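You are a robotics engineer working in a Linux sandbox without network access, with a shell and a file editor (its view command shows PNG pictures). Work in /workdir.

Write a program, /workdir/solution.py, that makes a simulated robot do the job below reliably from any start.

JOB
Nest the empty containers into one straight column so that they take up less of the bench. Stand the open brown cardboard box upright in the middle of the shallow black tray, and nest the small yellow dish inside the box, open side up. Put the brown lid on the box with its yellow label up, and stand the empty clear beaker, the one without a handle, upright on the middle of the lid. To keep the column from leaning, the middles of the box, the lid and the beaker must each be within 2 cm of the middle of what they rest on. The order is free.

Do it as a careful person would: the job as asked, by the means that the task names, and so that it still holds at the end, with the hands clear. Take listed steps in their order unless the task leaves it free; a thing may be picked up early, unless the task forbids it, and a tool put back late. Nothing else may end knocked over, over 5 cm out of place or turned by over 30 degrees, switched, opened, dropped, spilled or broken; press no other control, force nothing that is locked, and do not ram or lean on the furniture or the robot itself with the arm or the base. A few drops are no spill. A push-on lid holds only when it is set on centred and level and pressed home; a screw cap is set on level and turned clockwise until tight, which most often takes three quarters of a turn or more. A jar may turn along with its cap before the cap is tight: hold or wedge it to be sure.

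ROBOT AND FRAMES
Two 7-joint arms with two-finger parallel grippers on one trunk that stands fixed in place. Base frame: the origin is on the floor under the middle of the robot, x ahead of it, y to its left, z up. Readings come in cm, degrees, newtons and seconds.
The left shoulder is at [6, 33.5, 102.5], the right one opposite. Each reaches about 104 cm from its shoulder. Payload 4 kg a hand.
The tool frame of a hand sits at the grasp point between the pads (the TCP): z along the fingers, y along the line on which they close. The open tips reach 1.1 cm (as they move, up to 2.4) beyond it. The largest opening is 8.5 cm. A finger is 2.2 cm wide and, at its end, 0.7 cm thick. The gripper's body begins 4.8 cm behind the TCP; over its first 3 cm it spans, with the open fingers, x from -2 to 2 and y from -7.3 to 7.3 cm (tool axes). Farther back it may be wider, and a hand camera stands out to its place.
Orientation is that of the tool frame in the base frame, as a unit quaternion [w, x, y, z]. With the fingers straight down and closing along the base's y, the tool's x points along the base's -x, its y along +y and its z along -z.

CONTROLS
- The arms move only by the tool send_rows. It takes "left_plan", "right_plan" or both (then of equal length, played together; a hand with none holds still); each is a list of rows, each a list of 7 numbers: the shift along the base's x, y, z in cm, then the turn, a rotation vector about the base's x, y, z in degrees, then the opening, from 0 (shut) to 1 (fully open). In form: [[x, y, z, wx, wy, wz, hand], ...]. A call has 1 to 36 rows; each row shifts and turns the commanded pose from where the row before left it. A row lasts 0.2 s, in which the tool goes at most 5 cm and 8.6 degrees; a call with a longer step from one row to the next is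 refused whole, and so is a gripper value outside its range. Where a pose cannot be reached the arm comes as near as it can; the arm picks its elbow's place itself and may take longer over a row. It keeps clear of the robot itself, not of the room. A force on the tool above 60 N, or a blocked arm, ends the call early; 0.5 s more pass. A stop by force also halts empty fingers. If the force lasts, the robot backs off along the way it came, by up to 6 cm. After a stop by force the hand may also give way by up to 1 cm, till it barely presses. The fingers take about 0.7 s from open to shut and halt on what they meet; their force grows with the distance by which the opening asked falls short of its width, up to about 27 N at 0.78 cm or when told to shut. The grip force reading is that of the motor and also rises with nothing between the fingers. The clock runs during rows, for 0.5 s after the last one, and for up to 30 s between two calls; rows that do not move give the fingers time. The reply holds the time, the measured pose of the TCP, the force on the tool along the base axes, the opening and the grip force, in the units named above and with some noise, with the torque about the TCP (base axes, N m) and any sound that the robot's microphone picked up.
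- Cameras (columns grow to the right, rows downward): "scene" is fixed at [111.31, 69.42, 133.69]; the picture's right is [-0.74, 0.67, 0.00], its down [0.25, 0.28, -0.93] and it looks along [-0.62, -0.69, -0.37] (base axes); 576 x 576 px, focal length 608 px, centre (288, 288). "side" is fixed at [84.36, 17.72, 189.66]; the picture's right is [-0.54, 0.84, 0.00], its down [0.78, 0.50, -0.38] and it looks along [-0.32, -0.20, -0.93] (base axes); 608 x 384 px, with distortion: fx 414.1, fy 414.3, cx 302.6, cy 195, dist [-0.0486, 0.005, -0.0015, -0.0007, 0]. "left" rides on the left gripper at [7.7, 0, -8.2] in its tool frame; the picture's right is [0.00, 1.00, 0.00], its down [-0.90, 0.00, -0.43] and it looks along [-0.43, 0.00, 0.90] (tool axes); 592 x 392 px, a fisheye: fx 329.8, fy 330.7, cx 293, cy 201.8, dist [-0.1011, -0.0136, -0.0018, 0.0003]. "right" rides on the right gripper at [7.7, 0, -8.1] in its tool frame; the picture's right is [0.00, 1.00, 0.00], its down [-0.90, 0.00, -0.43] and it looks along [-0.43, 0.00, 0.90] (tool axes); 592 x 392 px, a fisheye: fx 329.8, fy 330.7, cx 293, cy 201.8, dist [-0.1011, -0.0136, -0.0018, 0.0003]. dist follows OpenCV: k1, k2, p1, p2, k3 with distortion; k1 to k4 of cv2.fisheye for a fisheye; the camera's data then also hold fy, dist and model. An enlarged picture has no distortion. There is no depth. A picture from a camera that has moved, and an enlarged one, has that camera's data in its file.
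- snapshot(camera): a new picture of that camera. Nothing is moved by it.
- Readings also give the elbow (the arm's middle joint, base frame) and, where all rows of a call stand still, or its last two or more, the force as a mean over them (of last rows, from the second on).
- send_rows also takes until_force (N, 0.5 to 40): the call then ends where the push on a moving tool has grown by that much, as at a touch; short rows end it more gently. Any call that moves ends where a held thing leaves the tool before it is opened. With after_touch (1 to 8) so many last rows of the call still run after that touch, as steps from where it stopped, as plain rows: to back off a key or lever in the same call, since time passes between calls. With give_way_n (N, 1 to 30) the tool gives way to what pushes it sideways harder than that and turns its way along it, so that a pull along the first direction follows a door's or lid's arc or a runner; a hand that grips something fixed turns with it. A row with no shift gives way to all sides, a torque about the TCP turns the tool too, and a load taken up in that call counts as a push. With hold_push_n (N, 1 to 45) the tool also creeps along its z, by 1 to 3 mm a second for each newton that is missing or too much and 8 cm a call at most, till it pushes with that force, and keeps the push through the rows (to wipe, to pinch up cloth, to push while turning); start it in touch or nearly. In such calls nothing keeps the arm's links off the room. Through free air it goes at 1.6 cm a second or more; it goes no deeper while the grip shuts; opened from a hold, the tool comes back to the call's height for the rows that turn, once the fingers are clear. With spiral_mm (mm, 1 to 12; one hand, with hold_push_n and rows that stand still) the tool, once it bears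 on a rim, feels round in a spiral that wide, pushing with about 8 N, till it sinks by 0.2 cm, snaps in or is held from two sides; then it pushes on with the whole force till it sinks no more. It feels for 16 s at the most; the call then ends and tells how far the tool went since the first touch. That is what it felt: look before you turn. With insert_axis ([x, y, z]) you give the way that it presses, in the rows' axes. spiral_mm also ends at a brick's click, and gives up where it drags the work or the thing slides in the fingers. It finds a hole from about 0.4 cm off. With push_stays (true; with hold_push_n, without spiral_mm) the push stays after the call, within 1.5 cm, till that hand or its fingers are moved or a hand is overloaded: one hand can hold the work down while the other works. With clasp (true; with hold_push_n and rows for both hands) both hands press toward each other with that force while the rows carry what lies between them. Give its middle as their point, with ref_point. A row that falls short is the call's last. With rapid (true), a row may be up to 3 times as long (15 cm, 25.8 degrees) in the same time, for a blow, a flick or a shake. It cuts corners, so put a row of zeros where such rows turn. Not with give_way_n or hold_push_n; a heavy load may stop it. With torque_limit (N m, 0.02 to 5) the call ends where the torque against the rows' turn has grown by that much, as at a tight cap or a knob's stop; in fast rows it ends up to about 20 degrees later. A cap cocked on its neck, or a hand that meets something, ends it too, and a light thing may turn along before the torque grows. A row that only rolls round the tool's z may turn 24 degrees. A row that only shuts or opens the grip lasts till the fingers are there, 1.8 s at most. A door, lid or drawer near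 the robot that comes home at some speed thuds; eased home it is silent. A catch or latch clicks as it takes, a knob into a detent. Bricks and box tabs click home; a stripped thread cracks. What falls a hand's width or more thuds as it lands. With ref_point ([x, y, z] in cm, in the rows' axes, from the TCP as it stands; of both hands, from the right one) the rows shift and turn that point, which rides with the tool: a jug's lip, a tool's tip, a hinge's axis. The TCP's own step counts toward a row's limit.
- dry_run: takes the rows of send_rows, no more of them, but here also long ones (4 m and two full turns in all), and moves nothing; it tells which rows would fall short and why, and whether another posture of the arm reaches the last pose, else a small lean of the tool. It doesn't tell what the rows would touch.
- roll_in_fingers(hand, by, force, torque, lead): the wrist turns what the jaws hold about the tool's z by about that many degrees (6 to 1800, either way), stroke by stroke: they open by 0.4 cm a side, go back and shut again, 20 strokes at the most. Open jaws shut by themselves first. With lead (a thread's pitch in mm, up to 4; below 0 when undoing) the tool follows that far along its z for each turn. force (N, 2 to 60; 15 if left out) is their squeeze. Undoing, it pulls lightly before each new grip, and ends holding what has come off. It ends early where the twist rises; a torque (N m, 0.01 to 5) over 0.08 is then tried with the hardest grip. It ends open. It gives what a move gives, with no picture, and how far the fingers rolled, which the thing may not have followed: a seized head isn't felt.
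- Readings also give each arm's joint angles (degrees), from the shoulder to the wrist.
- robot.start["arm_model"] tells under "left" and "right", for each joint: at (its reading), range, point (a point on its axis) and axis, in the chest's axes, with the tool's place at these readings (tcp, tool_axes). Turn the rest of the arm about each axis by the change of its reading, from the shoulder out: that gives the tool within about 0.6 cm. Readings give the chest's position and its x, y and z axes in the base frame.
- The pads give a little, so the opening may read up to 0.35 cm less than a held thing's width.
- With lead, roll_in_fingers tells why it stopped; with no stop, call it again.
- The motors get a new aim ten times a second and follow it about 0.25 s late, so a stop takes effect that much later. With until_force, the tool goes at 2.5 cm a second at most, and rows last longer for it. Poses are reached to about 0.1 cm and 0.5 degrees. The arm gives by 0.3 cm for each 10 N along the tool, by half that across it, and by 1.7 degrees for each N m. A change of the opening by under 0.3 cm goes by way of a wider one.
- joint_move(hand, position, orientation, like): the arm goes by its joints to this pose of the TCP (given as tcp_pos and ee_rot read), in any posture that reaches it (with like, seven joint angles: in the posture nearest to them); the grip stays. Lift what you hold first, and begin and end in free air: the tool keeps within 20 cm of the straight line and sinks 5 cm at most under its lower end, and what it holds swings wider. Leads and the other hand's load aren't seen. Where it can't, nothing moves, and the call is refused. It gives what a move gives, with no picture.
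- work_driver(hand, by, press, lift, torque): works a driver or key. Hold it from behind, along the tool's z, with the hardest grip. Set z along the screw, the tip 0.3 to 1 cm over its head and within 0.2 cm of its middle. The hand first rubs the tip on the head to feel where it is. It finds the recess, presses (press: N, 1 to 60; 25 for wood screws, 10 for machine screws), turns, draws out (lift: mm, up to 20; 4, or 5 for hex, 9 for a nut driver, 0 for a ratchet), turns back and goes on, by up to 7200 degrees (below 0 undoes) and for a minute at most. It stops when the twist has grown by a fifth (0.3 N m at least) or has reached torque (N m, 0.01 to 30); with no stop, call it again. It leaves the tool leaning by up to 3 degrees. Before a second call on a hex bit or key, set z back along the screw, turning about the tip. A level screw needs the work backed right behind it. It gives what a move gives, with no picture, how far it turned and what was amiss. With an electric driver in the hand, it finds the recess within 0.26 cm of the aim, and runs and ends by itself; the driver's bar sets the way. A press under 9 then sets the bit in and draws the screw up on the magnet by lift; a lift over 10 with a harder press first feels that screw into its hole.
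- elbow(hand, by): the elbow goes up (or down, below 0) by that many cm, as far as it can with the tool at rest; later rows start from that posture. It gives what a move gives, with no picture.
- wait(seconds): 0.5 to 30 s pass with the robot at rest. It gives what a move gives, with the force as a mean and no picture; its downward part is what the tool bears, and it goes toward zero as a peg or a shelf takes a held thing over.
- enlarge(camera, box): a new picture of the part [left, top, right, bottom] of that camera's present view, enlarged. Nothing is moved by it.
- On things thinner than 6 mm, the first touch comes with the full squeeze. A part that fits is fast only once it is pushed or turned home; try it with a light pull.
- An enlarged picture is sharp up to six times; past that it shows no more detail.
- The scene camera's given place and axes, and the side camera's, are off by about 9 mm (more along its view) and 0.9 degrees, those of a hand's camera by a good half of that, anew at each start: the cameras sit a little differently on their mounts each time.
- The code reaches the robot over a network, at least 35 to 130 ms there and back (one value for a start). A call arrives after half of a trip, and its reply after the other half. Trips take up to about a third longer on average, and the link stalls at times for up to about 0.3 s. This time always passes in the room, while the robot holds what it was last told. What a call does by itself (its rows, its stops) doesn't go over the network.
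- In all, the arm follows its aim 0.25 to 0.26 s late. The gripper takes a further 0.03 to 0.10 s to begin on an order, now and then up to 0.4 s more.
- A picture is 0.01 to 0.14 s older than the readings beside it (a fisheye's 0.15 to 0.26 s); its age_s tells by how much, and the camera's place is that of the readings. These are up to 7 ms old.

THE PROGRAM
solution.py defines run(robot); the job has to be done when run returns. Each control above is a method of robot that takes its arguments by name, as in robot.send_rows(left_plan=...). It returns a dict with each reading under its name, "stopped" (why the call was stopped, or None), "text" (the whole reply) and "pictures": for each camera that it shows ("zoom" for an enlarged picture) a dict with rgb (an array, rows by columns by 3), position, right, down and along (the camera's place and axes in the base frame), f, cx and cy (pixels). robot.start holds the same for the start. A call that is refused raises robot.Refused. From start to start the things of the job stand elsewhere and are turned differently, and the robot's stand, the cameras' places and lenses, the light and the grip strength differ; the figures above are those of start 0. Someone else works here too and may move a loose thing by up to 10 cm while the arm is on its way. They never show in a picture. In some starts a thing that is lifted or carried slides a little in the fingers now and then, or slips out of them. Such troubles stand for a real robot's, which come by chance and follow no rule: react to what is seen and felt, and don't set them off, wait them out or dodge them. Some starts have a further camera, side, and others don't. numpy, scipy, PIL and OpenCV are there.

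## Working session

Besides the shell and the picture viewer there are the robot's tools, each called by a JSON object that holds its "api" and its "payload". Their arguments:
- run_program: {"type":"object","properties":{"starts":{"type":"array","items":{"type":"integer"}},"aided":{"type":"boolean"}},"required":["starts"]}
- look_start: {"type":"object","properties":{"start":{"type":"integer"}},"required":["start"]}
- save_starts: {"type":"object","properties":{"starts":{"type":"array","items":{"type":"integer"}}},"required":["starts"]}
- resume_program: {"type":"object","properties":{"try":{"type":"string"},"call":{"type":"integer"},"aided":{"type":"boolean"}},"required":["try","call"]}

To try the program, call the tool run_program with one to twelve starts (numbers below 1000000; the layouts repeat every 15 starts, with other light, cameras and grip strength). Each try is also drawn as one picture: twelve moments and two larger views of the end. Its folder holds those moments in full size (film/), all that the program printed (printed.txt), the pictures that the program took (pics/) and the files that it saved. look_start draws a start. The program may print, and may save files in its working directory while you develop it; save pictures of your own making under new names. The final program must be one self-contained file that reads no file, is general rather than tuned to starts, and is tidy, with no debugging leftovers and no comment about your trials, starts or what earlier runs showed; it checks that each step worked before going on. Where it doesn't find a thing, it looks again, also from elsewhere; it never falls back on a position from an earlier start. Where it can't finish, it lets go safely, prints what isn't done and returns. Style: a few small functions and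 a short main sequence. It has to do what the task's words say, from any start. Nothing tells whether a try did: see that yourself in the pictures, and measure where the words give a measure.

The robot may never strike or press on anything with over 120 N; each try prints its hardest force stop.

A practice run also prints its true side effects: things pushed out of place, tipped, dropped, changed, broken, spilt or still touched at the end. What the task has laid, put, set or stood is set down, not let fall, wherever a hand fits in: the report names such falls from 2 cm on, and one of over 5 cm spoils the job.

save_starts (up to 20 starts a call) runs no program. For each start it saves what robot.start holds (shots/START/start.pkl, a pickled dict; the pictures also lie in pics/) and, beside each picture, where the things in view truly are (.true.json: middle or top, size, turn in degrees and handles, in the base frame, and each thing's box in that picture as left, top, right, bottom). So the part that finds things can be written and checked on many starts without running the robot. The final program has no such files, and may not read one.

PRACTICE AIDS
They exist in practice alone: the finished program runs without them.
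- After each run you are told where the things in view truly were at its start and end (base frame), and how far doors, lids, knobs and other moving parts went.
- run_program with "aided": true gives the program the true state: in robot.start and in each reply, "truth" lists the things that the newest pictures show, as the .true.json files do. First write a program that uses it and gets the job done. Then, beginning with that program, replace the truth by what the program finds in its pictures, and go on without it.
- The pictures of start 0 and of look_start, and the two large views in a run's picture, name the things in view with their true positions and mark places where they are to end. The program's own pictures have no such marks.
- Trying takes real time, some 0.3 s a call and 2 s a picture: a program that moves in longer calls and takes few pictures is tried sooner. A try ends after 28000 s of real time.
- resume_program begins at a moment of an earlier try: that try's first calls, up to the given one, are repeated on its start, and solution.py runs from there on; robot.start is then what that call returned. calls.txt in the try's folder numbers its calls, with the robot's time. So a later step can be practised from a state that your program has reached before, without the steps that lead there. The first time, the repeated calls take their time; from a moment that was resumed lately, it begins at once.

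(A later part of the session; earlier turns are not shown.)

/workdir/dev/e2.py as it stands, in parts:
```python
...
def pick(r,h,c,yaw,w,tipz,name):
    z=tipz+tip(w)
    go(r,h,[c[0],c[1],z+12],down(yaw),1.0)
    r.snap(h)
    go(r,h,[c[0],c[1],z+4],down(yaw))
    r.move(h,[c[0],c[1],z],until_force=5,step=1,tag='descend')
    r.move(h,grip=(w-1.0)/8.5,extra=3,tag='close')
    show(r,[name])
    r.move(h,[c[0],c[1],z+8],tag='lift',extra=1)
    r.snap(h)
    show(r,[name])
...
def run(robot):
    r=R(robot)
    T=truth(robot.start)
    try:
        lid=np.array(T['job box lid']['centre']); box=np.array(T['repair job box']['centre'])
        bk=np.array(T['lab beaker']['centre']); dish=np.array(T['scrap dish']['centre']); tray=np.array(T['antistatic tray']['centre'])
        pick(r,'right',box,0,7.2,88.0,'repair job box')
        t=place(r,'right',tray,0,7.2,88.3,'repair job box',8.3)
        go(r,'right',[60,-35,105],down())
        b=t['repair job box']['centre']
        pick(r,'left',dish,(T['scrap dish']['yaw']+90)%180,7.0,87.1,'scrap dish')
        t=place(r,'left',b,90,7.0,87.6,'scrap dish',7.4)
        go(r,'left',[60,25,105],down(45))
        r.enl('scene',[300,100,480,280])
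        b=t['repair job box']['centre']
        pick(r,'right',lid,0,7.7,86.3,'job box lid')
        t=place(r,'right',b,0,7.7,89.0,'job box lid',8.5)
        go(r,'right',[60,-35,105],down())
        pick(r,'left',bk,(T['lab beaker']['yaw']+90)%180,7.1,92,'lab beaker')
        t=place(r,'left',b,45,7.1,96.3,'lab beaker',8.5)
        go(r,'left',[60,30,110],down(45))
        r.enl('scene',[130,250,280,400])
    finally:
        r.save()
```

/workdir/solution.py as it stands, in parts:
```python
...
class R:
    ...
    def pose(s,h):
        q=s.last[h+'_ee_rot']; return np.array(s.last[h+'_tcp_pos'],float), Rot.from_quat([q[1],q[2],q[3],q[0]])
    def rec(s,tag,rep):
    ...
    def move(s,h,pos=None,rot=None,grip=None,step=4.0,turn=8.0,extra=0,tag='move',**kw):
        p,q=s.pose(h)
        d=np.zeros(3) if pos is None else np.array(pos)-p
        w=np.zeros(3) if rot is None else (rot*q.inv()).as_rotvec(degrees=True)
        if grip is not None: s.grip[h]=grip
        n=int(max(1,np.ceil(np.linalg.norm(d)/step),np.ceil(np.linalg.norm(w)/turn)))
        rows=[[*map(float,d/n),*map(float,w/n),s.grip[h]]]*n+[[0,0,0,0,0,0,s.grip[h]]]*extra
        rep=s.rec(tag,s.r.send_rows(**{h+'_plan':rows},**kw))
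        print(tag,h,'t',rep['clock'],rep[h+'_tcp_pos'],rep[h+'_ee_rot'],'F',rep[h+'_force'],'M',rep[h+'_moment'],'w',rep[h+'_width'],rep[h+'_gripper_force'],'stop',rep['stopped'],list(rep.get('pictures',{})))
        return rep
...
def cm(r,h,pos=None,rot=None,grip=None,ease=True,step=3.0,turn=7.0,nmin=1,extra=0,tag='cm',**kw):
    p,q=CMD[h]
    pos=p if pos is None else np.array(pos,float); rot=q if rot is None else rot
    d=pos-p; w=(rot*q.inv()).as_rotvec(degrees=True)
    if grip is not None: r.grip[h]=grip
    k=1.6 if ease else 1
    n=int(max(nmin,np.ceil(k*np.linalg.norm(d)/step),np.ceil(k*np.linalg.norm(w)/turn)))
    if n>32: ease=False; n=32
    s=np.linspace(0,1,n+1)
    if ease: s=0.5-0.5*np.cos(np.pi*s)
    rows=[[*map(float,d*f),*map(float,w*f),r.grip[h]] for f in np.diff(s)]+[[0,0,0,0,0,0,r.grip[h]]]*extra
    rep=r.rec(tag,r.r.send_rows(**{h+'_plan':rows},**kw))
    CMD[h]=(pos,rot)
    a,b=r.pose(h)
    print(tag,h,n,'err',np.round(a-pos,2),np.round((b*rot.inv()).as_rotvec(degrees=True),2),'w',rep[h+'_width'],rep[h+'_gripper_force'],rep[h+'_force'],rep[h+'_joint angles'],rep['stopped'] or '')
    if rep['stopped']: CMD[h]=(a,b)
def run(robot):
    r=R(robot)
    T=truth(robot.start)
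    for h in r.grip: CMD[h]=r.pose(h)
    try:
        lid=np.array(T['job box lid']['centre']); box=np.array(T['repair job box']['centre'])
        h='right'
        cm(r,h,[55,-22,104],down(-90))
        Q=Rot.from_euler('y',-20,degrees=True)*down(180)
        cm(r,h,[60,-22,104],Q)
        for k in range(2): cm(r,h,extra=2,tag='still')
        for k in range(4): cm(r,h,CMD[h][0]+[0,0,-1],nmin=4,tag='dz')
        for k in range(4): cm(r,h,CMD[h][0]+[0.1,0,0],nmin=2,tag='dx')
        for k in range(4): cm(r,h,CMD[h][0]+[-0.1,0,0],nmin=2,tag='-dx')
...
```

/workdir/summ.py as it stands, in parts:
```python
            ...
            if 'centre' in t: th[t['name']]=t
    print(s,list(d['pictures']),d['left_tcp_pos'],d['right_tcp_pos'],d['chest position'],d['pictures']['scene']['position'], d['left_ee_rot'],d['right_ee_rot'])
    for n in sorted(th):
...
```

View /workdir/pics/a.jpg

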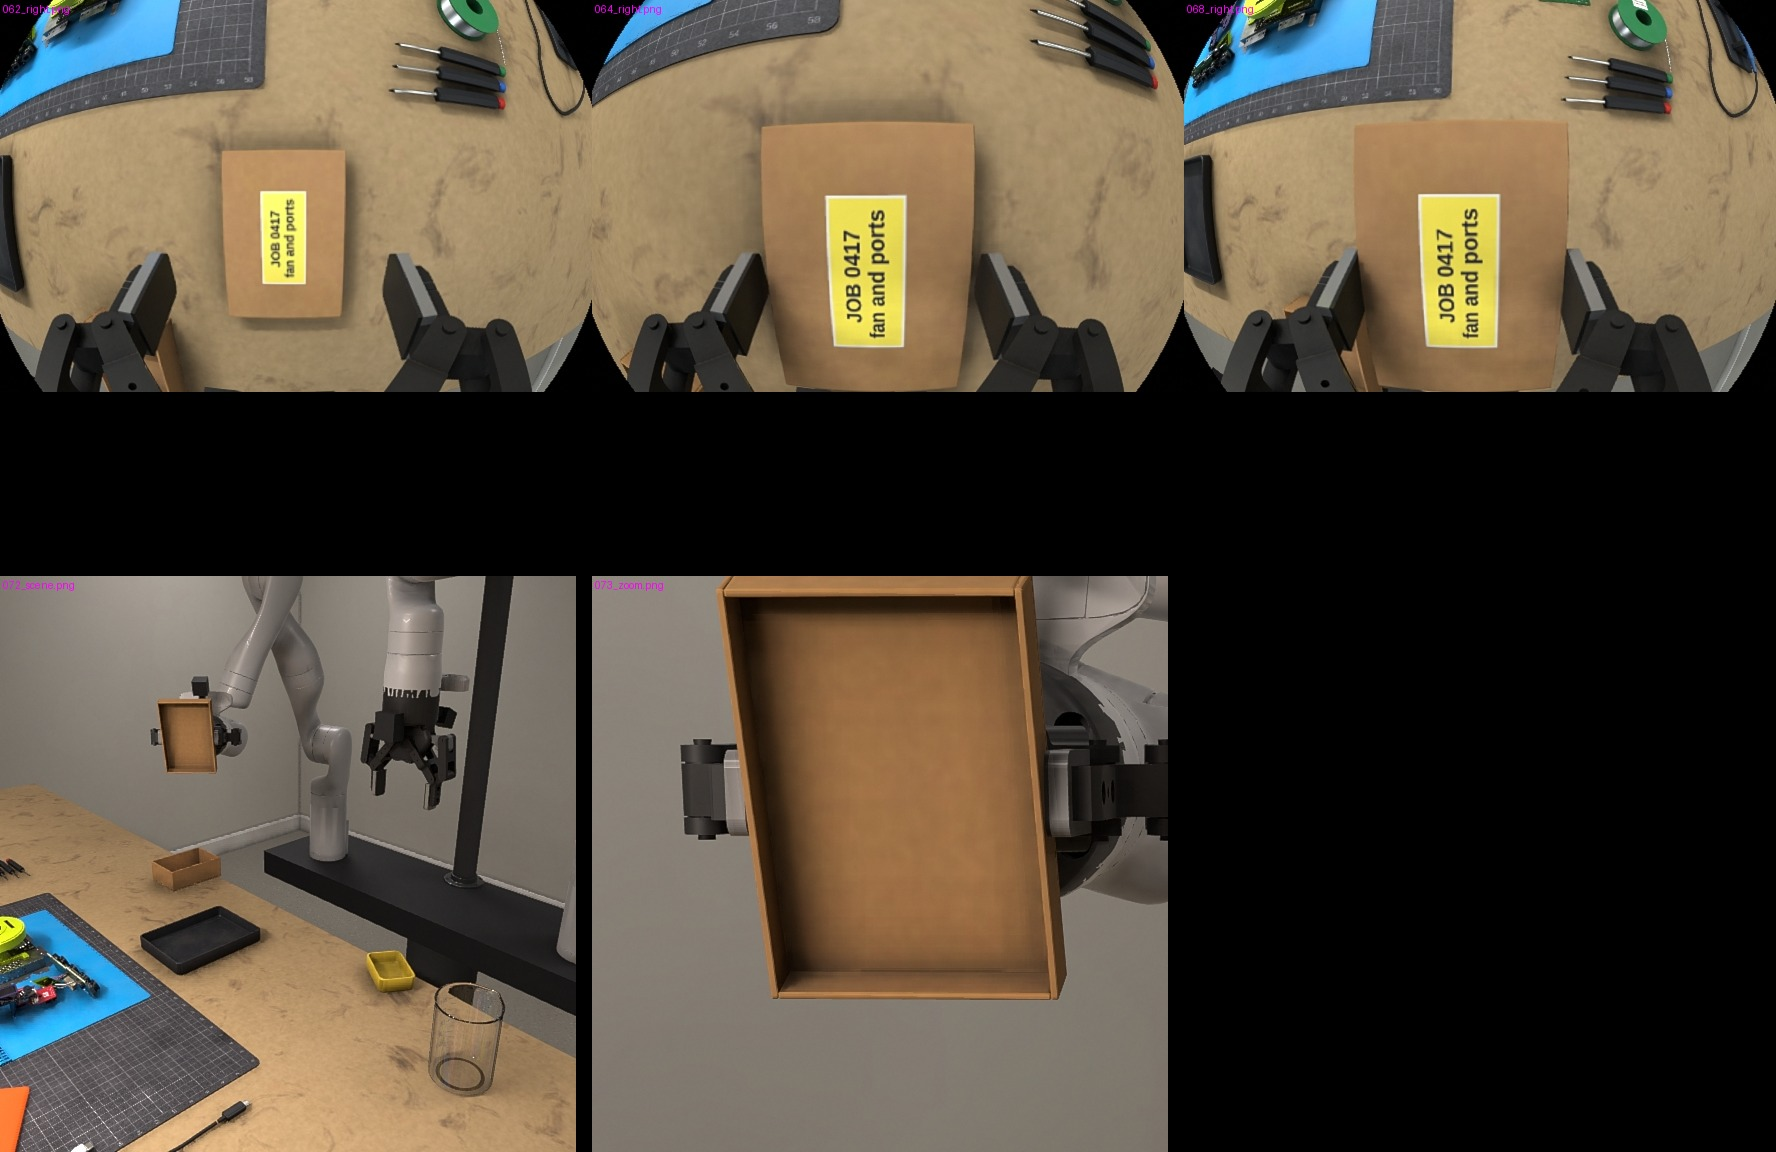

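```bash
cd /workdir; df -h . | tail -1; python3 - <<'E'
import pickle,numpy as np
for s in range(20):
    d=pickle.load(open(f'shots/{s}/start.pkl','rb'))
    P=d['pictures']
    print(s,d['left_joint angles'],d['right_joint angles'],[ (P[c]['f'],P[c]['cx'],P[c]['cy'],P[c]['rgb'].shape[:2],np.round(P[c]['position']-d[c+'_tcp_pos'],1).tolist()) for c in ('left',)],P['left']['dist'][:2], P['right']['f']) if s%3==0 else None
E
cat > dev/a1.py <<'E'
import pickle
import numpy as np, cv2
from scipy.spatial.transform import Rotation as Rot

SIZE = dict(tray=(15.0, 11.0, 2.2), box=(10.6, 7.2, 3.8), dish=(7.0, 5.0, 2.2), lid=(11.1, 7.7, 1.6), beaker=(7.1, 7.1, 9.5))
NAMES = {'antistatic tray':'tray','repair job box':'box','scrap dish':'dish','job box lid':'lid','lab beaker':'beaker'}
GRASP = dict(box=(7.2, 2.0, (0,180)), dish=(7.0, 0.8, (90,270)), lid=(7.7, 0.25, (0,180)), beaker=(7.1, 5.8, (0,20,-20,40,-40,180,160,200,140,220)))
LOG=[]
class Trouble(Exception): pass
def frame(pos=(0,0,0), yaw=0, pitch=0, roll=0):
    T=np.eye(4); T[:3,:3]=Rot.from_euler('ZYX',[yaw,pitch,roll],degrees=True).as_matrix(); T[:3,3]=pos; return T
def hand_frame(pos, heading, lean): return frame(pos, heading, -lean, 180)
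def shifted(T, dx=0, dy=0, dz=0): return frame((dx,dy,dz))@T
def apply(T,p): return np.asarray(p,float)@T[:3,:3].T+T[:3,3]
def yaw_of(T): return np.degrees(np.arctan2(T[1,0],T[0,0]))
def wrap(a): return (a+180)%360-180
def tip(w): return np.sqrt(5.715**2-(w/2-0.49)**2)-3.2
inv=np.linalg.inv
class Hand:
    def __init__(s,robot,name):
        s.robot,s.name=robot,name; s.side=1 if name=='left' else -1
        s.read(robot.start); s.aim=s.pose.copy(); s.opening=8.5
        m=robot.start['arm_model'][name]
        s.shoulder=np.array(m['point'][1])+robot.start['chest position']
        s.roll_sign=np.sign(m['axis'][6][2])
    def read(s,rep):
        w,x,y,z=rep[s.name+'_ee_rot']; s.pose=np.eye(4); s.pose[:3,:3]=Rot.from_quat([x,y,z,w]).as_matrix(); s.pose[:3,3]=rep[s.name+'_tcp_pos']
        s.width=rep[s.name+'_width']; s.joints=rep[s.name+'_joint angles']; s.rep=rep
    def reach(s,T): return 72.3-np.linalg.norm(apply(T,(0,0,-31))-s.shoulder)
    def path(s,goal,step,turn,ease=True):
        dy=wrap(yaw_of(goal)-yaw_of(s.aim))
        dy=min((dy,dy-360,dy+360),key=lambda d:abs(s.joints[6]+s.roll_sign*d)) if abs(dy)>45 else dy
        rest=Rot.from_matrix((frame(yaw=dy)@s.aim)[:3,:3].T@goal[:3,:3]).as_rotvec()
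        d=goal[:3,3]-s.aim[:3,3]; k=1.6 if ease else 1
        n=int(np.ceil(max(2,k*np.linalg.norm(d)/step,k*(abs(dy)+np.degrees(np.linalg.norm(rest)))/turn)))
        f=np.linspace(0,1,n+1); f=0.5-0.5*np.cos(np.pi*f) if ease else f
        out=[]
        for u in f:
            T=frame(yaw=dy*u)@s.aim; T[:3,:3]=T[:3,:3]@Rot.from_rotvec(rest*u).as_matrix(); T[:3,3]=s.aim[:3,3]+d*u; out.append(T)
        return out
    def move(s,goal,step=3.0,turn=8.0,touch=None,tag=''):
        P=s.path(goal,step,turn,touch is None)
        for i in range(0,len(P)-1,36):
            Q=P[i:i+37]
            rows=[[*map(float,b[:3,3]-a[:3,3]),*map(float,Rot.from_matrix(b[:3,:3]@a[:3,:3].T).as_rotvec(degrees=True)),s.opening/8.5] for a,b in zip(Q,Q[1:])]
            rep=s.robot.send_rows(**{s.name+'_plan':rows},**({'until_force':touch} if touch else {}))
            s.read(rep); s.aim=Q[-1]
            if rep['stopped']:
                d=goal[:3,3]-P[0][:3,3]; u=(s.pose[:3,3]-P[0][:3,3])@d/max(d@d,1e-9)
                s.aim=min(P,key=lambda T:np.linalg.norm(T-s.pose)).copy(); s.aim[:3,3]=P[0][:3,3]+u*d
                if np.linalg.norm(s.aim[:3,3]-s.pose[:3,3])>0.3: s.aim=s.pose.copy()
                break
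        e=s.pose[:3,3]-goal[:3,3]; a=np.degrees(Rot.from_matrix(s.pose[:3,:3]@goal[:3,:3].T).magnitude())
        if rep['stopped'] or np.linalg.norm(e)>0.25 or a>0.6 or 'sound' in rep['text']:
            print(f"  t{rep['clock']} {s.name} {tag} at {np.round(s.pose[:3,3],2)} err {np.round(e,2)} {a:.1f} w {s.width} F {rep[s.name+'_force']} j {s.joints} | {(rep['stopped'] or '')[:110]} |",[l for l in rep['text'].split('\n') if 'sound' in l])
        return rep['stopped']
    def grip(s,w):
        s.opening=w
        rep=s.robot.send_rows(**{s.name+'_plan':[[0,0,0,0,0,0,w/8.5]]*3}); s.read(rep)
    def look(s,tag):
        rep=s.robot.snapshot(camera=s.name)
        pic=rep['pictures'][s.name]
        LOG.append(dict(tag=tag,hand=s.name,pose=s.pose.copy(),width=s.width,clock=s.rep['clock'],truth=rep['truth'],pic={k:v for k,v in pic.items() if k!='rgb'}))
        return things(rep)
def things(rep):
    o={}
    for t in rep['truth']:
        if 'centre' in t and t['name'] in NAMES:
            n=NAMES[t['name']]; c=t['centre']; o[n]=frame((c[0],c[1],c[2]-SIZE[n][2]/2),t['yaw'])
            if t['tilt']>2: print('   TILTED',n,t)
    return o
def box_points(xs,ys,zs,step=1.0):
    g=[np.linspace(a,b,int(np.ceil(abs(b-a)/step))+1) for a,b in (xs,ys,zs)]
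    return np.stack(np.meshgrid(*g),-1).reshape(-1,3)
def hand_points(w):
    parts=[box_points((-2,2),(-w/2-3,w/2+3),(-8,-4.8)),box_points((-4.5,4.5),(-4.5,4.5),(-20,-8),1.5),box_points((4,10),(-2,2),(-11,-7)),box_points((-7,-4),(-2,2),(-12,-7))]
    for k in (1,-1): parts+=[box_points((-1.1,1.1),(k*w/2,k*(w/2+0.9)),(-2.3,tip(w))),box_points((-2,2),(k*w/2,k*(w/2+2.6)),(-4.8,-2.6))]
    return np.vstack(parts)
def clearance(pts,world,skip):
    best=9.0
    for n,T in world.items():
        if n in skip: continue
        q=apply(inv(T),pts); L,W,H=SIZE[n]
        side=np.hypot(q[:,0],q[:,1])-3.75 if n=='beaker' else np.maximum(abs(q[:,0])-L/2,abs(q[:,1])-W/2)
        best=min(best,np.maximum(side,q[:,2]-H).min())
    return best
def grasp_frame(name,heading,lean):
    w,low,_=GRASP[name]; t=np.radians(lean)
    tipz=low+1.1*np.sin(t); mid=(tipz+SIZE[name][2])/2
    T=hand_frame((0,0,mid),heading,lean)
    return T@frame((0,0,(mid-tipz)/np.cos(t)-tip(w)))
def plan(hands,world,name,goals,base):
    best=None
    for h in hands:
        for heading in GRASP[name][2]:
            for lean in (15,20,25,30):
                G=grasp_frame(name,heading,lean); A=world[name]@G
                ca=clearance(apply(A,hand_points(8.5)),world,[name])
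                for goal in goals:
                    B=goal@G
                    if abs(yaw_of(A))>130 or abs(yaw_of(B))>130: continue
                    r=min(h.reach(shifted(A,dz=8)),h.reach(shifted(B,dz=4.5)))
                    c=min(ca,clearance(apply(B,hand_points(8.5)),world,[name]+base))
                    if r<0 or c<0.3: continue
                    sc=min(r,4)+2*min(c,1.5)-0.1*abs(lean-22)-0.005*(abs(yaw_of(A))+abs(yaw_of(B)))+0.02*h.side*A[1,3]
                    if best is None or sc>best[0]: best=(sc,h,G,goal,heading,lean,r,c)
    if best is None: raise Trouble('no plan for '+name)
    print(name,'plan',best[1].name,np.round(best[4:],1))
    return best[1:4]
def park(h):
    if h.aim[2,3]<104:
        for k in range(10):
            T=shifted(h.aim,dz=104-h.aim[2,3],dx=-k*1.0,dy=h.side*k*0.5)
            if h.reach(T)>0: break
        h.move(T,tag='rise')
    h.opening=8.5
    h.move(hand_frame((50,h.side*36,108),0,25),step=4.5,tag='park')
def update(world,seen,name,why):
    if name in seen:
        d=np.linalg.norm(seen[name][:2,3]-world[name][:2,3]); a=wrap(yaw_of(seen[name])-yaw_of(world[name]))
        world[name]=seen[name]
        if d>0.5 or abs(a)>4: print('   MOVED',name,why,round(d,1),round(a),np.round(seen[name][:3,3],1)); return True
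    else: print('   not seen',name,why)
def pick(h,world,name,G):
    H=SIZE[name][2]; w,low,_=GRASP[name]
    top=H-low
    A=world[name]@G
    T=shifted(A,dz=max(top+9,104-A[2,3]))
    while h.reach(T)<0: T=shifted(T,dx=-1)
    h.opening=8.5
    h.move(T,step=4.5,tag='over')
    if update(world,h.look('over '+name),name,'over'): return None
    h.move(shifted(world[name]@G,dz=top+1.5),tag='near')
    if update(world,h.look('near '+name),name,'near'): return None
    h.move(shifted(world[name]@G,dz=top+0.7),tag='near2')
    if h.move(world[name]@G,step=0.4,touch=4,tag='down'):
        h.look('bump '+name); h.move(shifted(h.aim,dz=top+2)); return None
    if update(world,h.look('at '+name),name,'at'):
        h.move(shifted(h.aim,dz=top+2)); return None
    h.grip(w-1.0)
    print('  gripped',name,h.width,h.rep[h.name+'_gripper_force'],'t',h.rep['clock'])
    seen=h.look('gripped '+name)
    return inv(h.pose)@seen.get(name,world[name])
def check(h,name,hold,why):
    seen=h.look(why+' '+name)
    if name not in seen: print('   held thing not seen',why,h.width); return hold,seen
    now=inv(h.pose)@seen[name]; d=(h.pose@now)[:3,3]-(h.pose@hold)[:3,3]
    if np.linalg.norm(d)>0.17: print('   SLID',name,why,np.round(d,2),'w',h.width,'t',h.rep['clock'],np.round(seen[name][:3,3],1))
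    if np.linalg.norm(d)>2 or h.width<GRASP[name][0]-0.8: raise Trouble('dropped '+name)
    return (now if np.linalg.norm(d)>0.17 else hold),seen
def goals_for(world,name):
    base,dz={'box':('tray',0.3),'dish':('box',0.2),'lid':('box',2.36),'beaker':('lid',1.65)}[name]
    return base,[world[base]@frame((0,0,dz),y) for y in (range(0,360,15) if name=='beaker' else (0,180))]
def seat_lid(h,goal,hold):
    sx=np.sign(goal[:3,0]@h.aim[:3,0]); sy=np.sign(goal[:3,1]@h.aim[:3,1])*h.side*-1
    c=np.array([sx*5.38,sy*3.68,0]); rim=1.44
    def at(out,depth,tilt):
        return goal@frame((sx*(5.3+out),sy*(3.6+out),rim-depth),0,sx*4.8*tilt,-sy*7*tilt)@frame(-c)@inv(hold)
    h.move(at(0.3,-0.6,1),step=1,turn=3,tag='tilt')
    for k,(o,d,t) in enumerate([(0.3,0.55,1),(-0.15,0.55,1),(-0.35,0.55,0),(-0.1,0.9,0)]):
        if h.move(at(o,d,t),step=0.15,turn=0.8,touch=3,tag=f'seat{k}'): print('   lid caught',k); break
    h.move(shifted(goal@inv(hold),dz=-0.5),step=0.15,touch=4,tag='press')
def transfer(hands,world,name):
    base,goals=goals_for(world,name)
    h,G,goal=plan(hands,world,name,goals,['tray','box','dish','lid'][:['box','dish','lid','beaker'].index(name)+1])
    try:
        hold=pick(h,world,name,G)
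        if hold is None: return False
        top=world[base][2,3]+SIZE[base][2]+1.5
        h.move(shifted(h.aim,dz=top-world[name][2,3]),tag='lift')
        hold,seen=check(h,name,hold,'lifted')
        above=shifted(goal,dz=top-goal[2,3])
        h.move(shifted(above@inv(hold),dx=-3,dy=h.side*13),tag='carry')
        hold,seen=check(h,name,hold,'beside')
        rel=inv(world[base])@goal
        update(world,seen,base,'beside'); goal=world[base]@rel
        h.move(shifted(goal,dz=top-goal[2,3])@inv(hold),tag='above')
        hold,seen=check(h,name,hold,'above')
        update(world,seen,base,'above'); goal=world[base]@rel
        if name=='lid': seat_lid(h,goal,hold)
        else:
            h.move(shifted(goal,dz=top-0.7-goal[2,3])@inv(hold),tag='above2')
            h.move(shifted(goal,dz=-0.6)@inv(hold),step=0.2,touch=2.5,tag='lower')
        print('  set',name,'height error',np.round((h.pose@hold)[2,3]-goal[2,3],2))
        check(h,name,hold,'set')
        h.grip(7.6 if name=='dish' else 8.5)
        h.move(shifted(h.aim,dz=5),tag='leave')
        world.update(h.look('left '+name))
        T=shifted(h.aim,dz=7)
        while h.reach(T)<0: T=shifted(T,dx=-1,dy=h.side*0.3)
        h.move(T,tag='leave2')
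        world.update(h.look('done '+name))
        print('  result',name,np.round(world[name][:3,3]-world[base][:3,3],2),round(yaw_of(world[name])),'base',np.round(world[base][:3,3],1))
        return True
    finally:
        park(h)
def run(robot):
    hands=[Hand(robot,'left'),Hand(robot,'right')]
    world=things(robot.start)
    try:
        for h in hands: h.move(hand_frame((42,h.side*30,112),180,0),step=4.5)
        for h in hands:
            for x,y,z,heading,lean in ((56,24,110,-125,5),(62,30,108,-65,25),(58,8,110,-10,25),(56,20,106,50,10),(58,38,110,0,30)):
                h.move(hand_frame((x,h.side*y,z),h.side*heading,lean),step=4.5,tag='survey')
                world.update(h.look('survey'))
        for name in ('box','dish','lid','beaker'):
            for attempt in range(4):
                try:
                    if transfer(hands,world,name): break
                except Trouble as e:
                    print('TROUBLE',e)
                    for h in hands: world.update(h.look('after trouble'))
                    print({k:np.round(v[:3,3],1).tolist() for k,v in world.items()})
    finally:
        pickle.dump(LOG,open('log.pkl','wb'))
E
cp dev/a1.py solution.py
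```

```text
/dev/vda        252G  1.5G   80G   2% /
0 [-0.4, 14.1, -30.5, 85.2, 7.1, 82.5, 149.7] [-32.9, 15.2, -67.5, 78.1, 14.1, 95.7, 147.5] [(329.8, 293.0, 201.8, (392, 592), [-7.8, 0.1, 8.1])] [-0.1011 -0.0136] 329.8
3 [42.1, 12.0, 3.7, 71.1, -0.8, 96.9, 141.4] [127.7, -31.0, 71.9, 85.0, 30.2, 103.5, 129.2] [(329.8, 293.0, 201.8, (392, 592), [-7.7, -0.1, 8.1])] [-0.1011 -0.0136] 329.8
6 [32.1, 12.7, -10.0, 70.3, 2.2, 97.2, 138.4] [124.3, -30.1, 72.2, 88.7, 29.0, 99.9, 130.8] [(329.8, 293.0, 201.8, (392, 592), [-7.6, -0.0, 8.1])] [-0.1011 -0.0136] 329.8
9 [24.1, 11.9, -18.9, 75.2, 3.8, 93.5, 137.5] [118.9, -31.3, 81.3, 84.6, 31.3, 99.1, 146.5] [(329.8, 293.0, 201.8, (392, 592), [-7.7, 0.1, 8.1])] [-0.1011 -0.0136] 329.8
12 [2.4, 16.9, -31.9, 81.5, 8.9, 84.1, 145.9] [117.1, -18.3, 80.1, 82.0, 18.4, 100.7, 146.0] [(329.8, 293.0, 201.8, (392, 592), [-7.8, -0.0, 8.1])] [-0.1011 -0.0136] 329.8
15 [5.1, 17.2, -30.9, 71.3, 8.7, 93.7, 145.8] [-42.5, 17.6, -77.3, 89.0, 17.2, 87.1, 144.9] [(329.8, 293.0, 201.8, (392, 592), [-7.8, -0.0, 8.1])] [-0.1011 -0.0136] 329.8
18 [17.2, 20.7, -21.2, 67.7, 7.4, 92.8, 143.2] [-30.0, 12.8, -61.1, 76.0, 11.3, 97.5, 150.9] [(329.8, 293.0, 201.8, (392, 592), [-7.6, 0.1, 8.1])] [-0.1011 -0.0136] 329.8
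```

{"api": "run_program", "payload": {"starts": [0,6,5], "aided": true}}

```text
start 0: the program ran to its end; ended at 179 s after 137 calls; force stops 0; side effects: scrap dish was dropped, not set down; job box lid was dropped, not set down; picture: runs/005_start0/film.png
truly, at the start (base frame, cm): repair job box middle [54.8, -22.4, 87.9], turned 0.0 degrees; antistatic tray top [67.0, 0.0, 86.3], turned 0.0 degrees; scrap dish middle [53.1, 25.0, 87.1], turned 57.0 degrees; repair job box top [54.8, -22.4, 86.2], turned 0.0 degrees; job box lid middle [67.0, -35.0, 86.8], turned 0.0 degrees; lab beaker middle [61.8, 42.1, 90.7], turned -17.0 degrees; antistatic tray middle [67.0, 0.0, 87.1], turned 0.0 degrees; job label middle [67.0, -35.0, 87.6], turned 0.0 degrees
truly, at the end (base frame, cm): repair job box middle [33.0, 2.0, 1.9], turned 91.0 degrees; antistatic tray top [67.0, 0.0, 86.3], turned 0.0 degrees; scrap dish middle [47.4, 43.3, 1.1], turned 88.0 degrees; repair job box top [33.0, 2.0, 0.2], turned 91.0 degrees; job box lid middle [52.7, 25.5, 86.8], turned 81.0 degrees; lab beaker middle [52.9, 25.6, 92.4], turned -24.0 degrees; job label middle [52.7, 25.5, 87.6], turned 81.0 degrees; fine screwdriver middle [77.1, -47.6, 86.5], turned 92.0 degrees; fine screwdriver middle [78.8, -48.0, 86.5], turned 90.0 degrees; fine screwdriver middle [80.5, -48.4, 86.5], turned 88.0 degrees; antistatic brush middle [79.0, 52.0, 86.8], turned 0.0 degrees; cleaning cloth middle [61.9, 66.8, 86.1]; supply lead plug middle [83.8, 30.0, 86.3], turned -90.0 degrees; solder reel middle [84.2, -50.5, 87.3], turned -90.0 degrees; green test board middle [88.5, -43.5, 86.5], turned -86.0 degrees; antistatic tray middle [67.0, 0.0, 87.1],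 turned 0.0 degrees
truly, parts that move: reset lever turns from 0 (shut) to 22 (open) degrees: -0 at the start, -0 to -0 on the way, -0 at the end; fan push switch slides from 0 (shut) to 3 (open) mm: -0 at the start, -0 to -0 on the way, -0 at the end; fan rotor turns from 0 (shut) to 360 (open) degrees: 0 at the start, 0 to 0 on the way, 0 at the end; disc hub turns from 0 (shut) to 360 (open) degrees: -0 at the start, -0 to -0 on the way, -0 at the end
3.8], 'yaw': 89.0, 'tilt': 22, 'foot_top_z': [100.6, 108.8]}
   TILTED dish {'name': 'scrap dish', 'centre': [49.2, 38.0, 105.5], 'size': [7.0, 5.0, 2.2], 'yaw': 90.0, 'tilt': 11, 'foot_top_z': [103.6, 107.4]}
   TILTED lid {'name': 'job box lid', 'centre': [52.2, 29.3, 104.9], 'size': [11.1, 7.7, 1.6], 'yaw': 82.0, 'tilt': 35, 'foot_top_z': [100.8, 108.9]}
  t135.8 right leave at [ 52.31  29.93 106.68] err [ 0.15  0.02 -4.24] 0.7 w 8.48 F [1.5, -2.7, -4.9] j [48.0, 63.2, -5.8, 2.7, -8.2, 91.4, 29.6] |  | []
  t138.1 right leave2 at [ 40.96  26.54 114.33] err [-0.2  -0.07 -3.59] 0.7 w 8.49 F [-0.9, 0.1, 0.3] j [51.8, 37.7, -6.9, 41.2, -6.6, 77.0, 24.4] |  | []
  result lid [19.7 23.5 86. ] 81 base [33.  2.  0.]
  t143.4 right park at [ 49.91 -36.21 104.22] err [-0.09 -0.21 -3.78] 0.3 w 8.49 F [0.2, -0.3, -0.2] j [14.1, 2.2, 21.2, 111.0, -5.5, 41.9, 10.1] |  | []
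beaker plan left [20.  20.  18.3  7. ]
  t145.9 left over at [ 61.84  43.15 105.97] err [-0.01  1.05 -0.38] 0.7 w 8.51 F [-0.3, 0.5, -0.7] j [7.8, 22.8, 30.4, 81.2, -19.5, 60.4, 22.0] |  | []
  t147.5 left near at [61.66 43.19 98.35] err [-0.19  1.09 -0.5 ] 0.8 w 8.51 F [0.1, -0.1, -0.2] j [6.2, 25.8, 27.5, 91.1, -22.7, 47.8, 26.0] |  | []
  t148.6 left near2 at [61.67 43.23 97.68] err [-0.18  1.13 -0.37] 0.8 w 8.51 F [-0.7, -0.4, 0.1] j [5.9, 26.2, 27.2, 92.0, -23.1, 46.5, 26.5] |  | []
  t150.2 left down at [61.64 43.26 96.85] err [-0.21  1.16  3.2 ] 0.8 w 8.54 F [-0.3, -0.4, 0.9] j [5.4, 26.7, 26.6, 92.7, -23.6, 45.4, 27.1] | stopped in row 5 (left hand): the force on the tool changed by as much as was asked; the commanded pose now li | []
beaker plan left [20.  20.  18.3  7. ]
  t158.3 left near at [61.87 42.01 99.27] err [ 0.02 -0.09  0.42] 0.3 w 8.47 F [-0.6, 0.4, -0.6] j [8.2, 25.4, 27.9, 89.9, -20.8, 49.2, 23.8] |  | []
  t159.5 left near2 at [61.98 42.08 98.33] err [ 0.13 -0.02  0.28] 0.3 w 8.47 F [0.5, -0.3, -0.2] j [7.7, 26.0, 27.4, 90.7, -21.4, 47.8, 24.4] |  | []
  gripped beaker 6.91 26.7 t 164.5
  t173.0 left lower at [52.9  25.47 95.38] err [0.11 0.04 0.6 ] 0.4 w 6.91 F [0.2, 0.4, 0.5] j [30.8, 16.4, 25.4, 110.8, -9.6, 34.5, 4.0] | stopped in row 6 (left hand): the force on the tool changed by as much as was asked; the commanded pose now li | []
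  set beaker height error 0.0
  result beaker [0.2  0.1  1.65] -24 base [52.7 25.5 86. ]
  t178.8 left park at [ 50.    36.24 107.79] err [ 0.    0.24 -0.21] 0.1 w 8.51 F [-0.3, 0.6, -0.6] j [24.7, 0.4, 31.5, 105.8, -4.0, 49.0, 8.5] |  | []

start 6: the program ran to its end; ended at 162 s after 136 calls; force stops 1, the hardest at 63 N; side effects: none; picture: runs/005_start6/film.png
truly, at the start (base frame, cm): repair job box middle [67.1, -19.2, 87.9], turned 0.0 degrees; antistatic tray top [72.0, -5.0, 86.3], turned 0.0 degrees; scrap dish middle [68.7, 22.6, 87.1], turned -95.0 degrees; repair job box top [67.1, -19.2, 86.2], turned 0.0 degrees; job box lid middle [72.0, -40.0, 86.8], turned 0.0 degrees; lab beaker middle [79.7, 38.6, 90.7], turned -114.0 degrees
truly, at the end (base frame, cm): repair job box middle [71.3, -7.3, 89.3], turned 0.0 degrees; antistatic tray top [72.0, -5.0, 86.3], turned 0.0 degrees; scrap dish middle [68.7, 22.6, 87.1], turned -95.0 degrees; repair job box top [71.3, -7.8, 87.6], turned 0.0 degrees; job box lid middle [71.8, -7.8, 92.0], turned 2.0 degrees; lab beaker middle [72.1, -7.6, 97.6], turned 175.0 degrees; job label middle [71.9, -7.7, 92.8], turned 2.0 degrees; cleaning cloth middle [66.9, 61.8, 86.1]; fine screwdriver middle [82.1, -52.6, 86.5], turned 92.0 degrees; antistatic tray middle [72.0, -5.0, 87.1], turned 0.0 degrees; fine screwdriver middle [83.8, -53.0, 86.5], turned 90.0 degrees; antistatic brush middle [84.0, 47.0, 86.8], turned 0.0 degrees; fine screwdriver middle [85.5, -53.4, 86.5], turned 88.0 degrees
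truly, parts that move: reset lever turns from 0 (shut) to 22 (open) degrees: -0 at the start, -0 to -0 on the way, -0 at the end; disc hub turns from 0 (shut) to 360 (open) degrees: -0 at the start, -0 to -0 on the way, -0 at the end; fan push switch slides from 0 (shut) to 3 (open) mm: -0 at the start, -0 to -0 on the way, -0 at the end; lens sled slides from 0 (shut) to 11 (open) mm: 0 at the start, 0 to 0 on the way, 0 at the end; voltage dial turns from 0 (shut) to 240 (open) degrees: 0 at the start, 0 to 0 on the way, 0 at the end; ultrasonic bath power switch turns from -12 (shut) to 12 (open) degrees: -12 at the start, -12 to -12 on the way, -12 at the end; output button slides from 0 (shut) to 2 (open) mm: -0 at the start, -0 to -0 on the way, -0 at the end; fan rotor turns from 0 (shut) to 360 (open) degrees: 0 at the start, 0 to 0 on the way, 0 at the end
.0], 'size': [11.1, 7.7, 1.6], 'yaw': 1.0, 'tilt': 9, 'foot_top_z': [90.2, 93.9]}
   TILTED box {'name': 'repair job box', 'centre': [71.3, -7.4, 89.3], 'size': [10.6, 7.2, 3.8], 'yaw': -1.0, 'tilt': 18, 'foot_top_z': [86.4, 92.2]}
   TILTED lid {'name': 'job box lid', 'centre': [71.8, -7.8, 92.0], 'size': [11.1, 7.7, 1.6], 'yaw': 1.0, 'tilt': 9, 'foot_top_z': [90.2, 93.9]}
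   TILTED box {'name': 'repair job box', 'centre': [71.3, -7.4, 89.3], 'size': [10.6, 7.2, 3.8], 'yaw': -1.0, 'tilt': 18, 'foot_top_z': [86.4, 92.2]}
   TILTED lid {'name': 'job box lid', 'centre': [71.8, -7.8, 92.0], 'size': [11.1, 7.7, 1.6], 'yaw': 1.0, 'tilt': 9, 'foot_top_z': [90.2, 93.9]}
   TILTED box {'name': 'repair job box', 'centre': [71.3, -7.4, 89.3], 'size': [10.6, 7.2, 3.8], 'yaw': -1.0, 'tilt': 18, 'foot_top_z': [86.4, 92.2]}
   TILTED lid {'name': 'job box lid', 'centre': [71.8, -7.8, 92.0], 'size': [11.1, 7.7, 1.6], 'yaw': 1.0, 'tilt': 9, 'foot_top_z': [90.2, 93.9]}
  t153.8 left lower at [ 71.86  -7.97 100.95] err [-0.03 -0.    1.06] 0.6 w 6.9 F [0.0, -0.2, 1.3] j [44.5, 49.2, 35.5, 50.0, -35.3, 58.3, 18.1] | stopped in row 4 (left hand): the force on the tool changed by as much as was asked; the commanded pose now li | []
  set beaker height error 0.46
   TILTED box {'name': 'repair job box', 'centre': [71.3, -7.3, 89.3], 'size': [10.6, 7.2, 3.8], 'yaw': 0.0, 'tilt': 18, 'foot_top_z': [86.3, 92.2]}
   TILTED lid {'name': 'job box lid', 'centre': [71.8, -7.8, 92.0], 'size': [11.1, 7.7, 1.6], 'yaw': 1.0, 'tilt': 9, 'foot_top_z': [90.2, 93.8]}
   TILTED box {'name': 'repair job box', 'centre': [71.3, -7.3, 89.3], 'size': [10.6, 7.2, 3.8], 'yaw': 0.0, 'tilt': 18, 'foot_top_z': [86.4, 92.2]}
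   TILTED lid {'name': 'job box lid', 'centre': [71.8, -7.8, 92.0], 'size': [11.1, 7.7, 1.6], 'yaw': 2.0, 'tilt': 9, 'foot_top_z': [90.1, 93.9]}
   TILTED beaker {'name': 'lab beaker', 'centre': [72.1, -7.6, 97.6], 'size': [7.5, 7.1, 9.5], 'yaw': 175.0, 'tilt': 9, 'foot_top_z': [92.1, 103.1]}
   TILTED box {'name': 'repair job box', 'centre': [71.3, -7.3, 89.3], 'size': [10.6, 7.2, 3.8], 'yaw': 0.0, 'tilt': 18, 'foot_top_z': [86.4, 92.2]}
   TILTED lid {'name': 'job box lid', 'centre': [71.8, -7.8, 92.0], 'size': [11.1, 7.7, 1.6], 'yaw': 2.0, 'tilt': 9, 'foot_top_z': [90.1, 93.9]}
   TILTED beaker {'name': 'lab beaker', 'centre': [72.1, -7.6, 97.6], 'size': [7.5, 7.1, 9.5], 'yaw': 175.0, 'tilt': 9, 'foot_top_z': [92.1, 103.1]}
  result beaker [0.3  0.2  1.65] 175 base [71.8 -7.8 91.2]

start 5: the program ran to its end; ended at 131 s after 108 calls; force stops 0; side effects: none; picture: runs/005_start5/film.png
truly, at the start (base frame, cm): repair job box middle [67.1, -15.3, 87.9], turned 0.0 degrees; antistatic tray top [67.0, 0.0, 86.3], turned 0.0 degrees; scrap dish middle [69.0, 33.1, 87.1], turned 121.0 degrees; repair job box top [67.1, -15.3, 86.2], turned 0.0 degrees; job box lid middle [67.0, -35.0, 86.8], turned 0.0 degrees; lab beaker middle [72.5, 22.9, 90.7], turned 102.0 degrees; antistatic tray middle [67.0, 0.0, 87.1], turned 0.0 degrees; job label middle [67.0, -35.0, 87.6], turned 0.0 degrees
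truly, at the end (base frame, cm): repair job box middle [66.9, 0.0, 88.3], turned 0.0 degrees; antistatic tray top [67.0, 0.0, 86.3], turned 0.0 degrees; scrap dish middle [69.0, 33.1, 87.1], turned 121.0 degrees; repair job box top [66.9, 0.0, 86.6], turned 0.0 degrees; job box lid middle [67.0, -0.1, 89.6], turned 0.0 degrees; lab beaker middle [66.9, -0.1, 95.2], turned 135.0 degrees; fine screwdriver middle [77.1, -47.6, 86.5], turned 92.0 degrees; fine screwdriver middle [78.8, -48.0, 86.5], turned 90.0 degrees; antistatic brush middle [79.0, 52.0, 86.8], turned 0.0 degrees; cleaning cloth middle [61.8, 66.8, 86.1]; fine screwdriver middle [80.5, -48.4, 86.5], turned 88.0 degrees; supply lead plug middle [83.8, 30.0, 86.3], turned -90.0 degrees; job label middle [67.0, -0.1, 90.4], turned 0.0 degrees; solder reel middle [84.2, -50.5, 87.3], turned -90.0 degrees; green test board middle [88.5, -43.5, 86.5], turned -86.0 degrees
truly, parts that move: fan push switch slides from 0 (shut) to 3 (open) mm: -0 at the start, -0 to -0 on the way, -0 at the end; fan rotor turns from 0 (shut) to 360 (open) degrees: 0 at the start, 0 to 0 on the way, 0 at the end; disc hub turns from 0 (shut) to 360 (open) degrees: -0 at the start, -0 to -0 on the way, -0 at the end; reset lever turns from 0 (shut) to 22 (open) degrees: -0 at the start, -0 to -0 on the way, -0 at the end; lens sled slides from 0 (shut) to 11 (open) mm: 0 at the start, 0 to 0 on the way, 0 at the end
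box plan right [ 0.  20.   8.2  3.4]
  gripped box 6.61 18.5 t 48.1
  t57.9 right lower at [ 6.668e+01 -7.000e-02  9.032e+01] err [ 0.06 -0.03  0.71] 0.1 w 6.63 F [0.5, 1.2, 0.7] j [40.8, 47.4, 15.8, 65.2, -1.3, 51.3, -31.2] | stopped in row 15 (right hand): the force on the tool changed by as much as was asked; the commanded pose now  | []
  set box height error 0.11
  result box [ 0.  -0.1  0.4] 0 base [67.  0. 86.]
TROUBLE no plan for dish
{'box': [67.0, -0.1, 86.4], 'dish': [69.0, 33.1, 86.0], 'lid': [67.0, -35.0, 86.0], 'beaker': [72.5, 22.9, 86.0], 'tray': [67.0, 0.0, 86.0]}
TROUBLE no plan for dish
{'box': [67.0, -0.1, 86.4], 'dish': [69.0, 33.1, 86.0], 'lid': [67.0, -35.0, 86.0], 'beaker': [72.5, 22.9, 86.0], 'tray': [67.0, 0.0, 86.0]}
TROUBLE no plan for dish
{'box': [67.0, -0.1, 86.4], 'dish': [69.0, 33.1, 86.0], 'lid': [67.0, -35.0, 86.0], 'beaker': [72.5, 22.9, 86.0], 'tray': [67.0, 0.0, 86.0]}
TROUBLE no plan for dish
{'box': [67.0, -0.1, 86.4], 'dish': [69.0, 33.1, 86.0], 'lid': [67.0, -35.0, 86.0], 'beaker': [72.5, 22.9, 86.0], 'tray': [67.0, 0.0, 86.0]}
lid plan right [ 0.  20.   8.1  9. ]
  gripped lid 7.75 30.3 t 76.1
  t95.9 right press at [66.65 -0.12 90.76] err [-0.04 -0.03  0.54] 0.1 w 7.75 F [0.1, -1.0, 1.6] j [46.1, 48.2, 27.8, 65.6, -13.8, 52.4, -23.3] | stopped in row 8 (right hand): the force on the tool changed by as much as was asked; the commanded pose now l | []
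  set lid height error 0.04
  result lid [ 0.1 -0.1  2.4] 0 base [66.9  0.  86.4]
beaker plan left [220.   20.    5.5   4.6]
  gripped beaker 6.93 33.1 t 115.3
  t123.8 left lower at [6.693e+01 1.000e-02 9.818e+01] err [-0.08 -0.03  0.58] 0.4 w 6.93 F [0.2, 0.5, -0.2] j [49.5, 46.4, 39.4, 58.6, -22.5, 63.5, -13.4] | stopped in row 6 (left hand): the force on the tool changed by as much as was asked; the commanded pose now li | []
  set beaker height error -0.02
  result beaker [-0.1   0.    1.65] 135 base [67.  -0.1 88.8]
```

```bash
cd /workdir; for s in 0 6; do echo == $s; head -24 runs/005_start$s/printed.txt | cut -c1-260; done
```

```text
== 0
box plan right [ 0.  20.   8.2  5.5]
   MOVED box near 9.6 0 [ 64.4 -22.6  86. ]
  t46.9 right park at [ 50.02 -36.31 108.02] err [ 0.02 -0.31  0.02] 0.2 w 8.53 F [0.2, -0.8, -0.5] j [3.6, 1.0, 10.3, 104.6, -3.9, 49.8, 8.5] |  | []
box plan right [ 0.  20.   8.2  3.4]
  gripped box 6.8 15.7 t 56.2
  t66.6 right lower at [ 6.656e+01 -6.000e-02  9.046e+01] err [ 0.   -0.02  0.72] 0.2 w 6.8 F [-0.6, 0.0, 0.2] j [38.7, 47.0, 11.3, 65.2, 3.0, 51.5, -33.9] | stopped in row 16 (right hand): the force on the tool changed by as much as was asked; the commanded p
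  set box height error 0.12
  result box [-0.1  0.   0.4] 0 base [67.  0. 86.]
dish plan left [270.   20.    4.2   8.1]
  gripped dish 6.97 23.7 t 84.8
  t86.4 left lift at [52.82 25.52 94.5 ] err [0.04 0.31 0.07] 0.4 w 6.97 F [-0.3, 1.2, 0.3] j [18.9, 18.3, 21.3, 109.7, -28.0, 39.5, 52.8] |  | []
  t98.4 left lower at [66.94  0.28 89.43] err [0.08 0.02 0.6 ] 0.3 w 6.97 F [-0.9, -0.5, 0.1] j [22.3, 55.1, 6.7, 49.8, -25.9, 70.6, 78.3] | stopped in row 24 (left hand): the force on the tool changed by as much as was asked; the commanded pose now l | []
  set dish height error 0.0
  result dish [0.  0.1 0.2] 1 base [67.  -0.1 98.4]
lid plan right [ 0.  25.   5.4  9. ]
   TILTED box {'name': 'repair job box', 'centre': [50.3, 36.0, 106.9], 'size': [10.6, 7.2, 3.8], 'yaw': 90.0, 'tilt': 5, 'foot_top_z': [104.7, 109.1]}
   TILTED dish {'name': 'scrap dish', 'centre': [50.4, 36.1, 106.3], 'size': [7.0, 5.0, 2.2], 'yaw': 90.0, 'tilt': 5, 'foot_top_z': [105.0, 107.7]}
   TILTED box {'name': 'repair job box', 'centre': [50.3, 36.0, 106.9], 'size': [10.6, 7.2, 3.8], 'yaw': 90.0, 'tilt': 5, 'foot_top_z': [104.7, 109.1]}
   TILTED dish {'name': 'scrap dish', 'centre': [50.4, 36.1, 106.3], 'size': [7.0, 5.0, 2.2], 'yaw': 90.0, 'tilt': 5, 'foot_top_z': [105.0, 107.7]}
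   TILTED box {'name': 'repair job box', 'centre': [50.3, 36.0, 106.9], 'size': [10.6, 7.2, 3.8], 'yaw': 90.0, 'tilt': 5, 'foot_top_z': [104.7, 109.1]}
   TILTED dish {'name': 'scrap dish', 'centre': [50.4, 36.1, 106.3], 'size': [7.0, 5.0, 2.2], 'yaw': 90.0, 'tilt': 5, 'foot_top_z': [105.0, 107.7]}
  gripped lid 7.73 23.9 t 117.0
   TILTED box {'name': 'repair job box', 'centre': [50.3, 36.0, 106.9], 'size': [10.6, 7.2, 3.8], 'yaw': 90.0, 'tilt': 5, 'foot_top_z': [104.7, 109.1]}
   TILTED dish {'name': 'scrap dish', 'centre': [50.4, 36.1, 106.3], 'size': [7.0, 5.0, 2.2], 'yaw': 90.0, 'tilt': 5, 'foot_top_z': [105.0, 107.7]}
== 6
box plan right [ 0.  20.   7.4  3.4]
   MOVED box near 5.4 2 [ 62.4 -21.9  86. ]
box plan right [ 0.  20.   7.4  4.6]
  gripped box 6.79 16.8 t 56.9
   SLID box beside [-1.78 -0.95 -3.61] w 6.1 t 59.7 [ 67.3 -19.   86. ]
  t60.6 right rise at [ 68.73 -18.12  93.56] err [  0.08  -0.09 -10.44] 0.3 w 6.23 F [0.6, 0.1, 0.3] j [164.8, -49.4, 121.3, 78.4, 58.1, 61.9, -51.1] | stopped in row 1 (right hand): the held thing left the tool; the commanded pose is now the measured one | []
TROUBLE dropped box
{'box': [67.3, -19.0, 86.0], 'dish': [68.7, 22.6, 86.0], 'lid': [72.0, -40.0, 86.0], 'beaker': [79.7, 38.6, 86.0], 'tray': [72.0, -5.0, 86.0]}
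box plan right [ 0.  20.   7.4  3.3]
  gripped box 6.79 16.0 t 73.5
  t78.9 right above at [71.15 -8.13 93.67] err [-0.58 -3.09  0.01] 0.3 w 6.79 F [0.0, 0.8, -0.4] j [175.3, -67.8, 94.7, 63.5, 85.4, 85.5, -59.0] |  | []
  t80.0 right above2 at [71.19 -8.19 92.98] err [-0.54 -3.15  0.02] 0.3 w 6.79 F [0.0, 0.4, -0.2] j [175.3, -68.3, 94.9, 63.5, 85.4, 85.3, -58.9] |  | []
  t82.1 right lower at [71.13 -8.23 92.17] err [-0.6  -3.19  2.51] 0.3 w 6.79 F [1.0, -0.2, -0.1] j [175.0, -68.8, 95.3, 64.5, 85.8, 84.6, -59.7] | stopped in row 7 (right hand): the force on the tool changed by as much as was asked; the commanded pose now l |
  set box height error 1.91
  t85.5 right leave at [71.05 -8.34 95.15] err [-0.08 -0.11 -2.02] 0.5 w 8.49 F [0.4, -0.2, -0.6] j [175.3, -66.7, 94.1, 62.2, 84.0, 86.5, -57.7] |  | []
   TILTED box {'name': 'repair job box', 'centre': [71.4, -7.7, 89.3], 'size': [10.6, 7.2, 3.8], 'yaw': 0.0, 'tilt': 19, 'foot_top_z': [86.4, 92.3]}
  t86.6 right leave2 at [70.87 -8.54 97.31] err [-0.26 -0.31 -6.86] 0.5 w 8.49 F [-0.4, 0.7, -0.1] j [175.5, -66.0, 91.5, 60.4, 84.7, 89.4, -56.4] |  | []
   TILTED box {'name': 'repair job box', 'centre': [71.4, -7.7, 89.3], 'size': [10.6, 7.2, 3.8], 'yaw': 0.0, 'tilt': 19, 'foot_top_z': [86.4, 92.3]}
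  result box [-0.6 -2.7  1.4] 0 base [72. -5. 86.]
  t90.1 right park at [ 49.83 -36.44 101.14] err [-0.17 -0.44 -6.86] 0.8 w 8.49 F [-0.5, 0.3, 0.2] j [117.7, -60.9, 61.4, 115.6, 73.1, 87.6, -63.0] |  | []
TROUBLE no plan for dish
   TILTED box {'name': 'repair job box', 'centre': [71.4, -7.7, 89.3], 'size': [10.6, 7.2, 3.8], 'yaw': 0.0, 'tilt': 19, 'foot_top_z': [86.4, 92.3]}
   TILTED box {'name': 'repair job box', 'centre': [71.4, -7.7, 89.3], 'size': [10.6, 7.2, 3.8], 'yaw': 0.0, 'tilt': 19, 'foot_top_z': [86.4, 92.3]}
{'box': [71.4, -7.7, 87.4], 'dish': [68.7, 22.6, 86.0], 'lid': [72.0, -40.0, 86.0], 'beaker': [79.7, 38.6, 86.0], 'tray': [72.0, -5.0, 86.0]}
```

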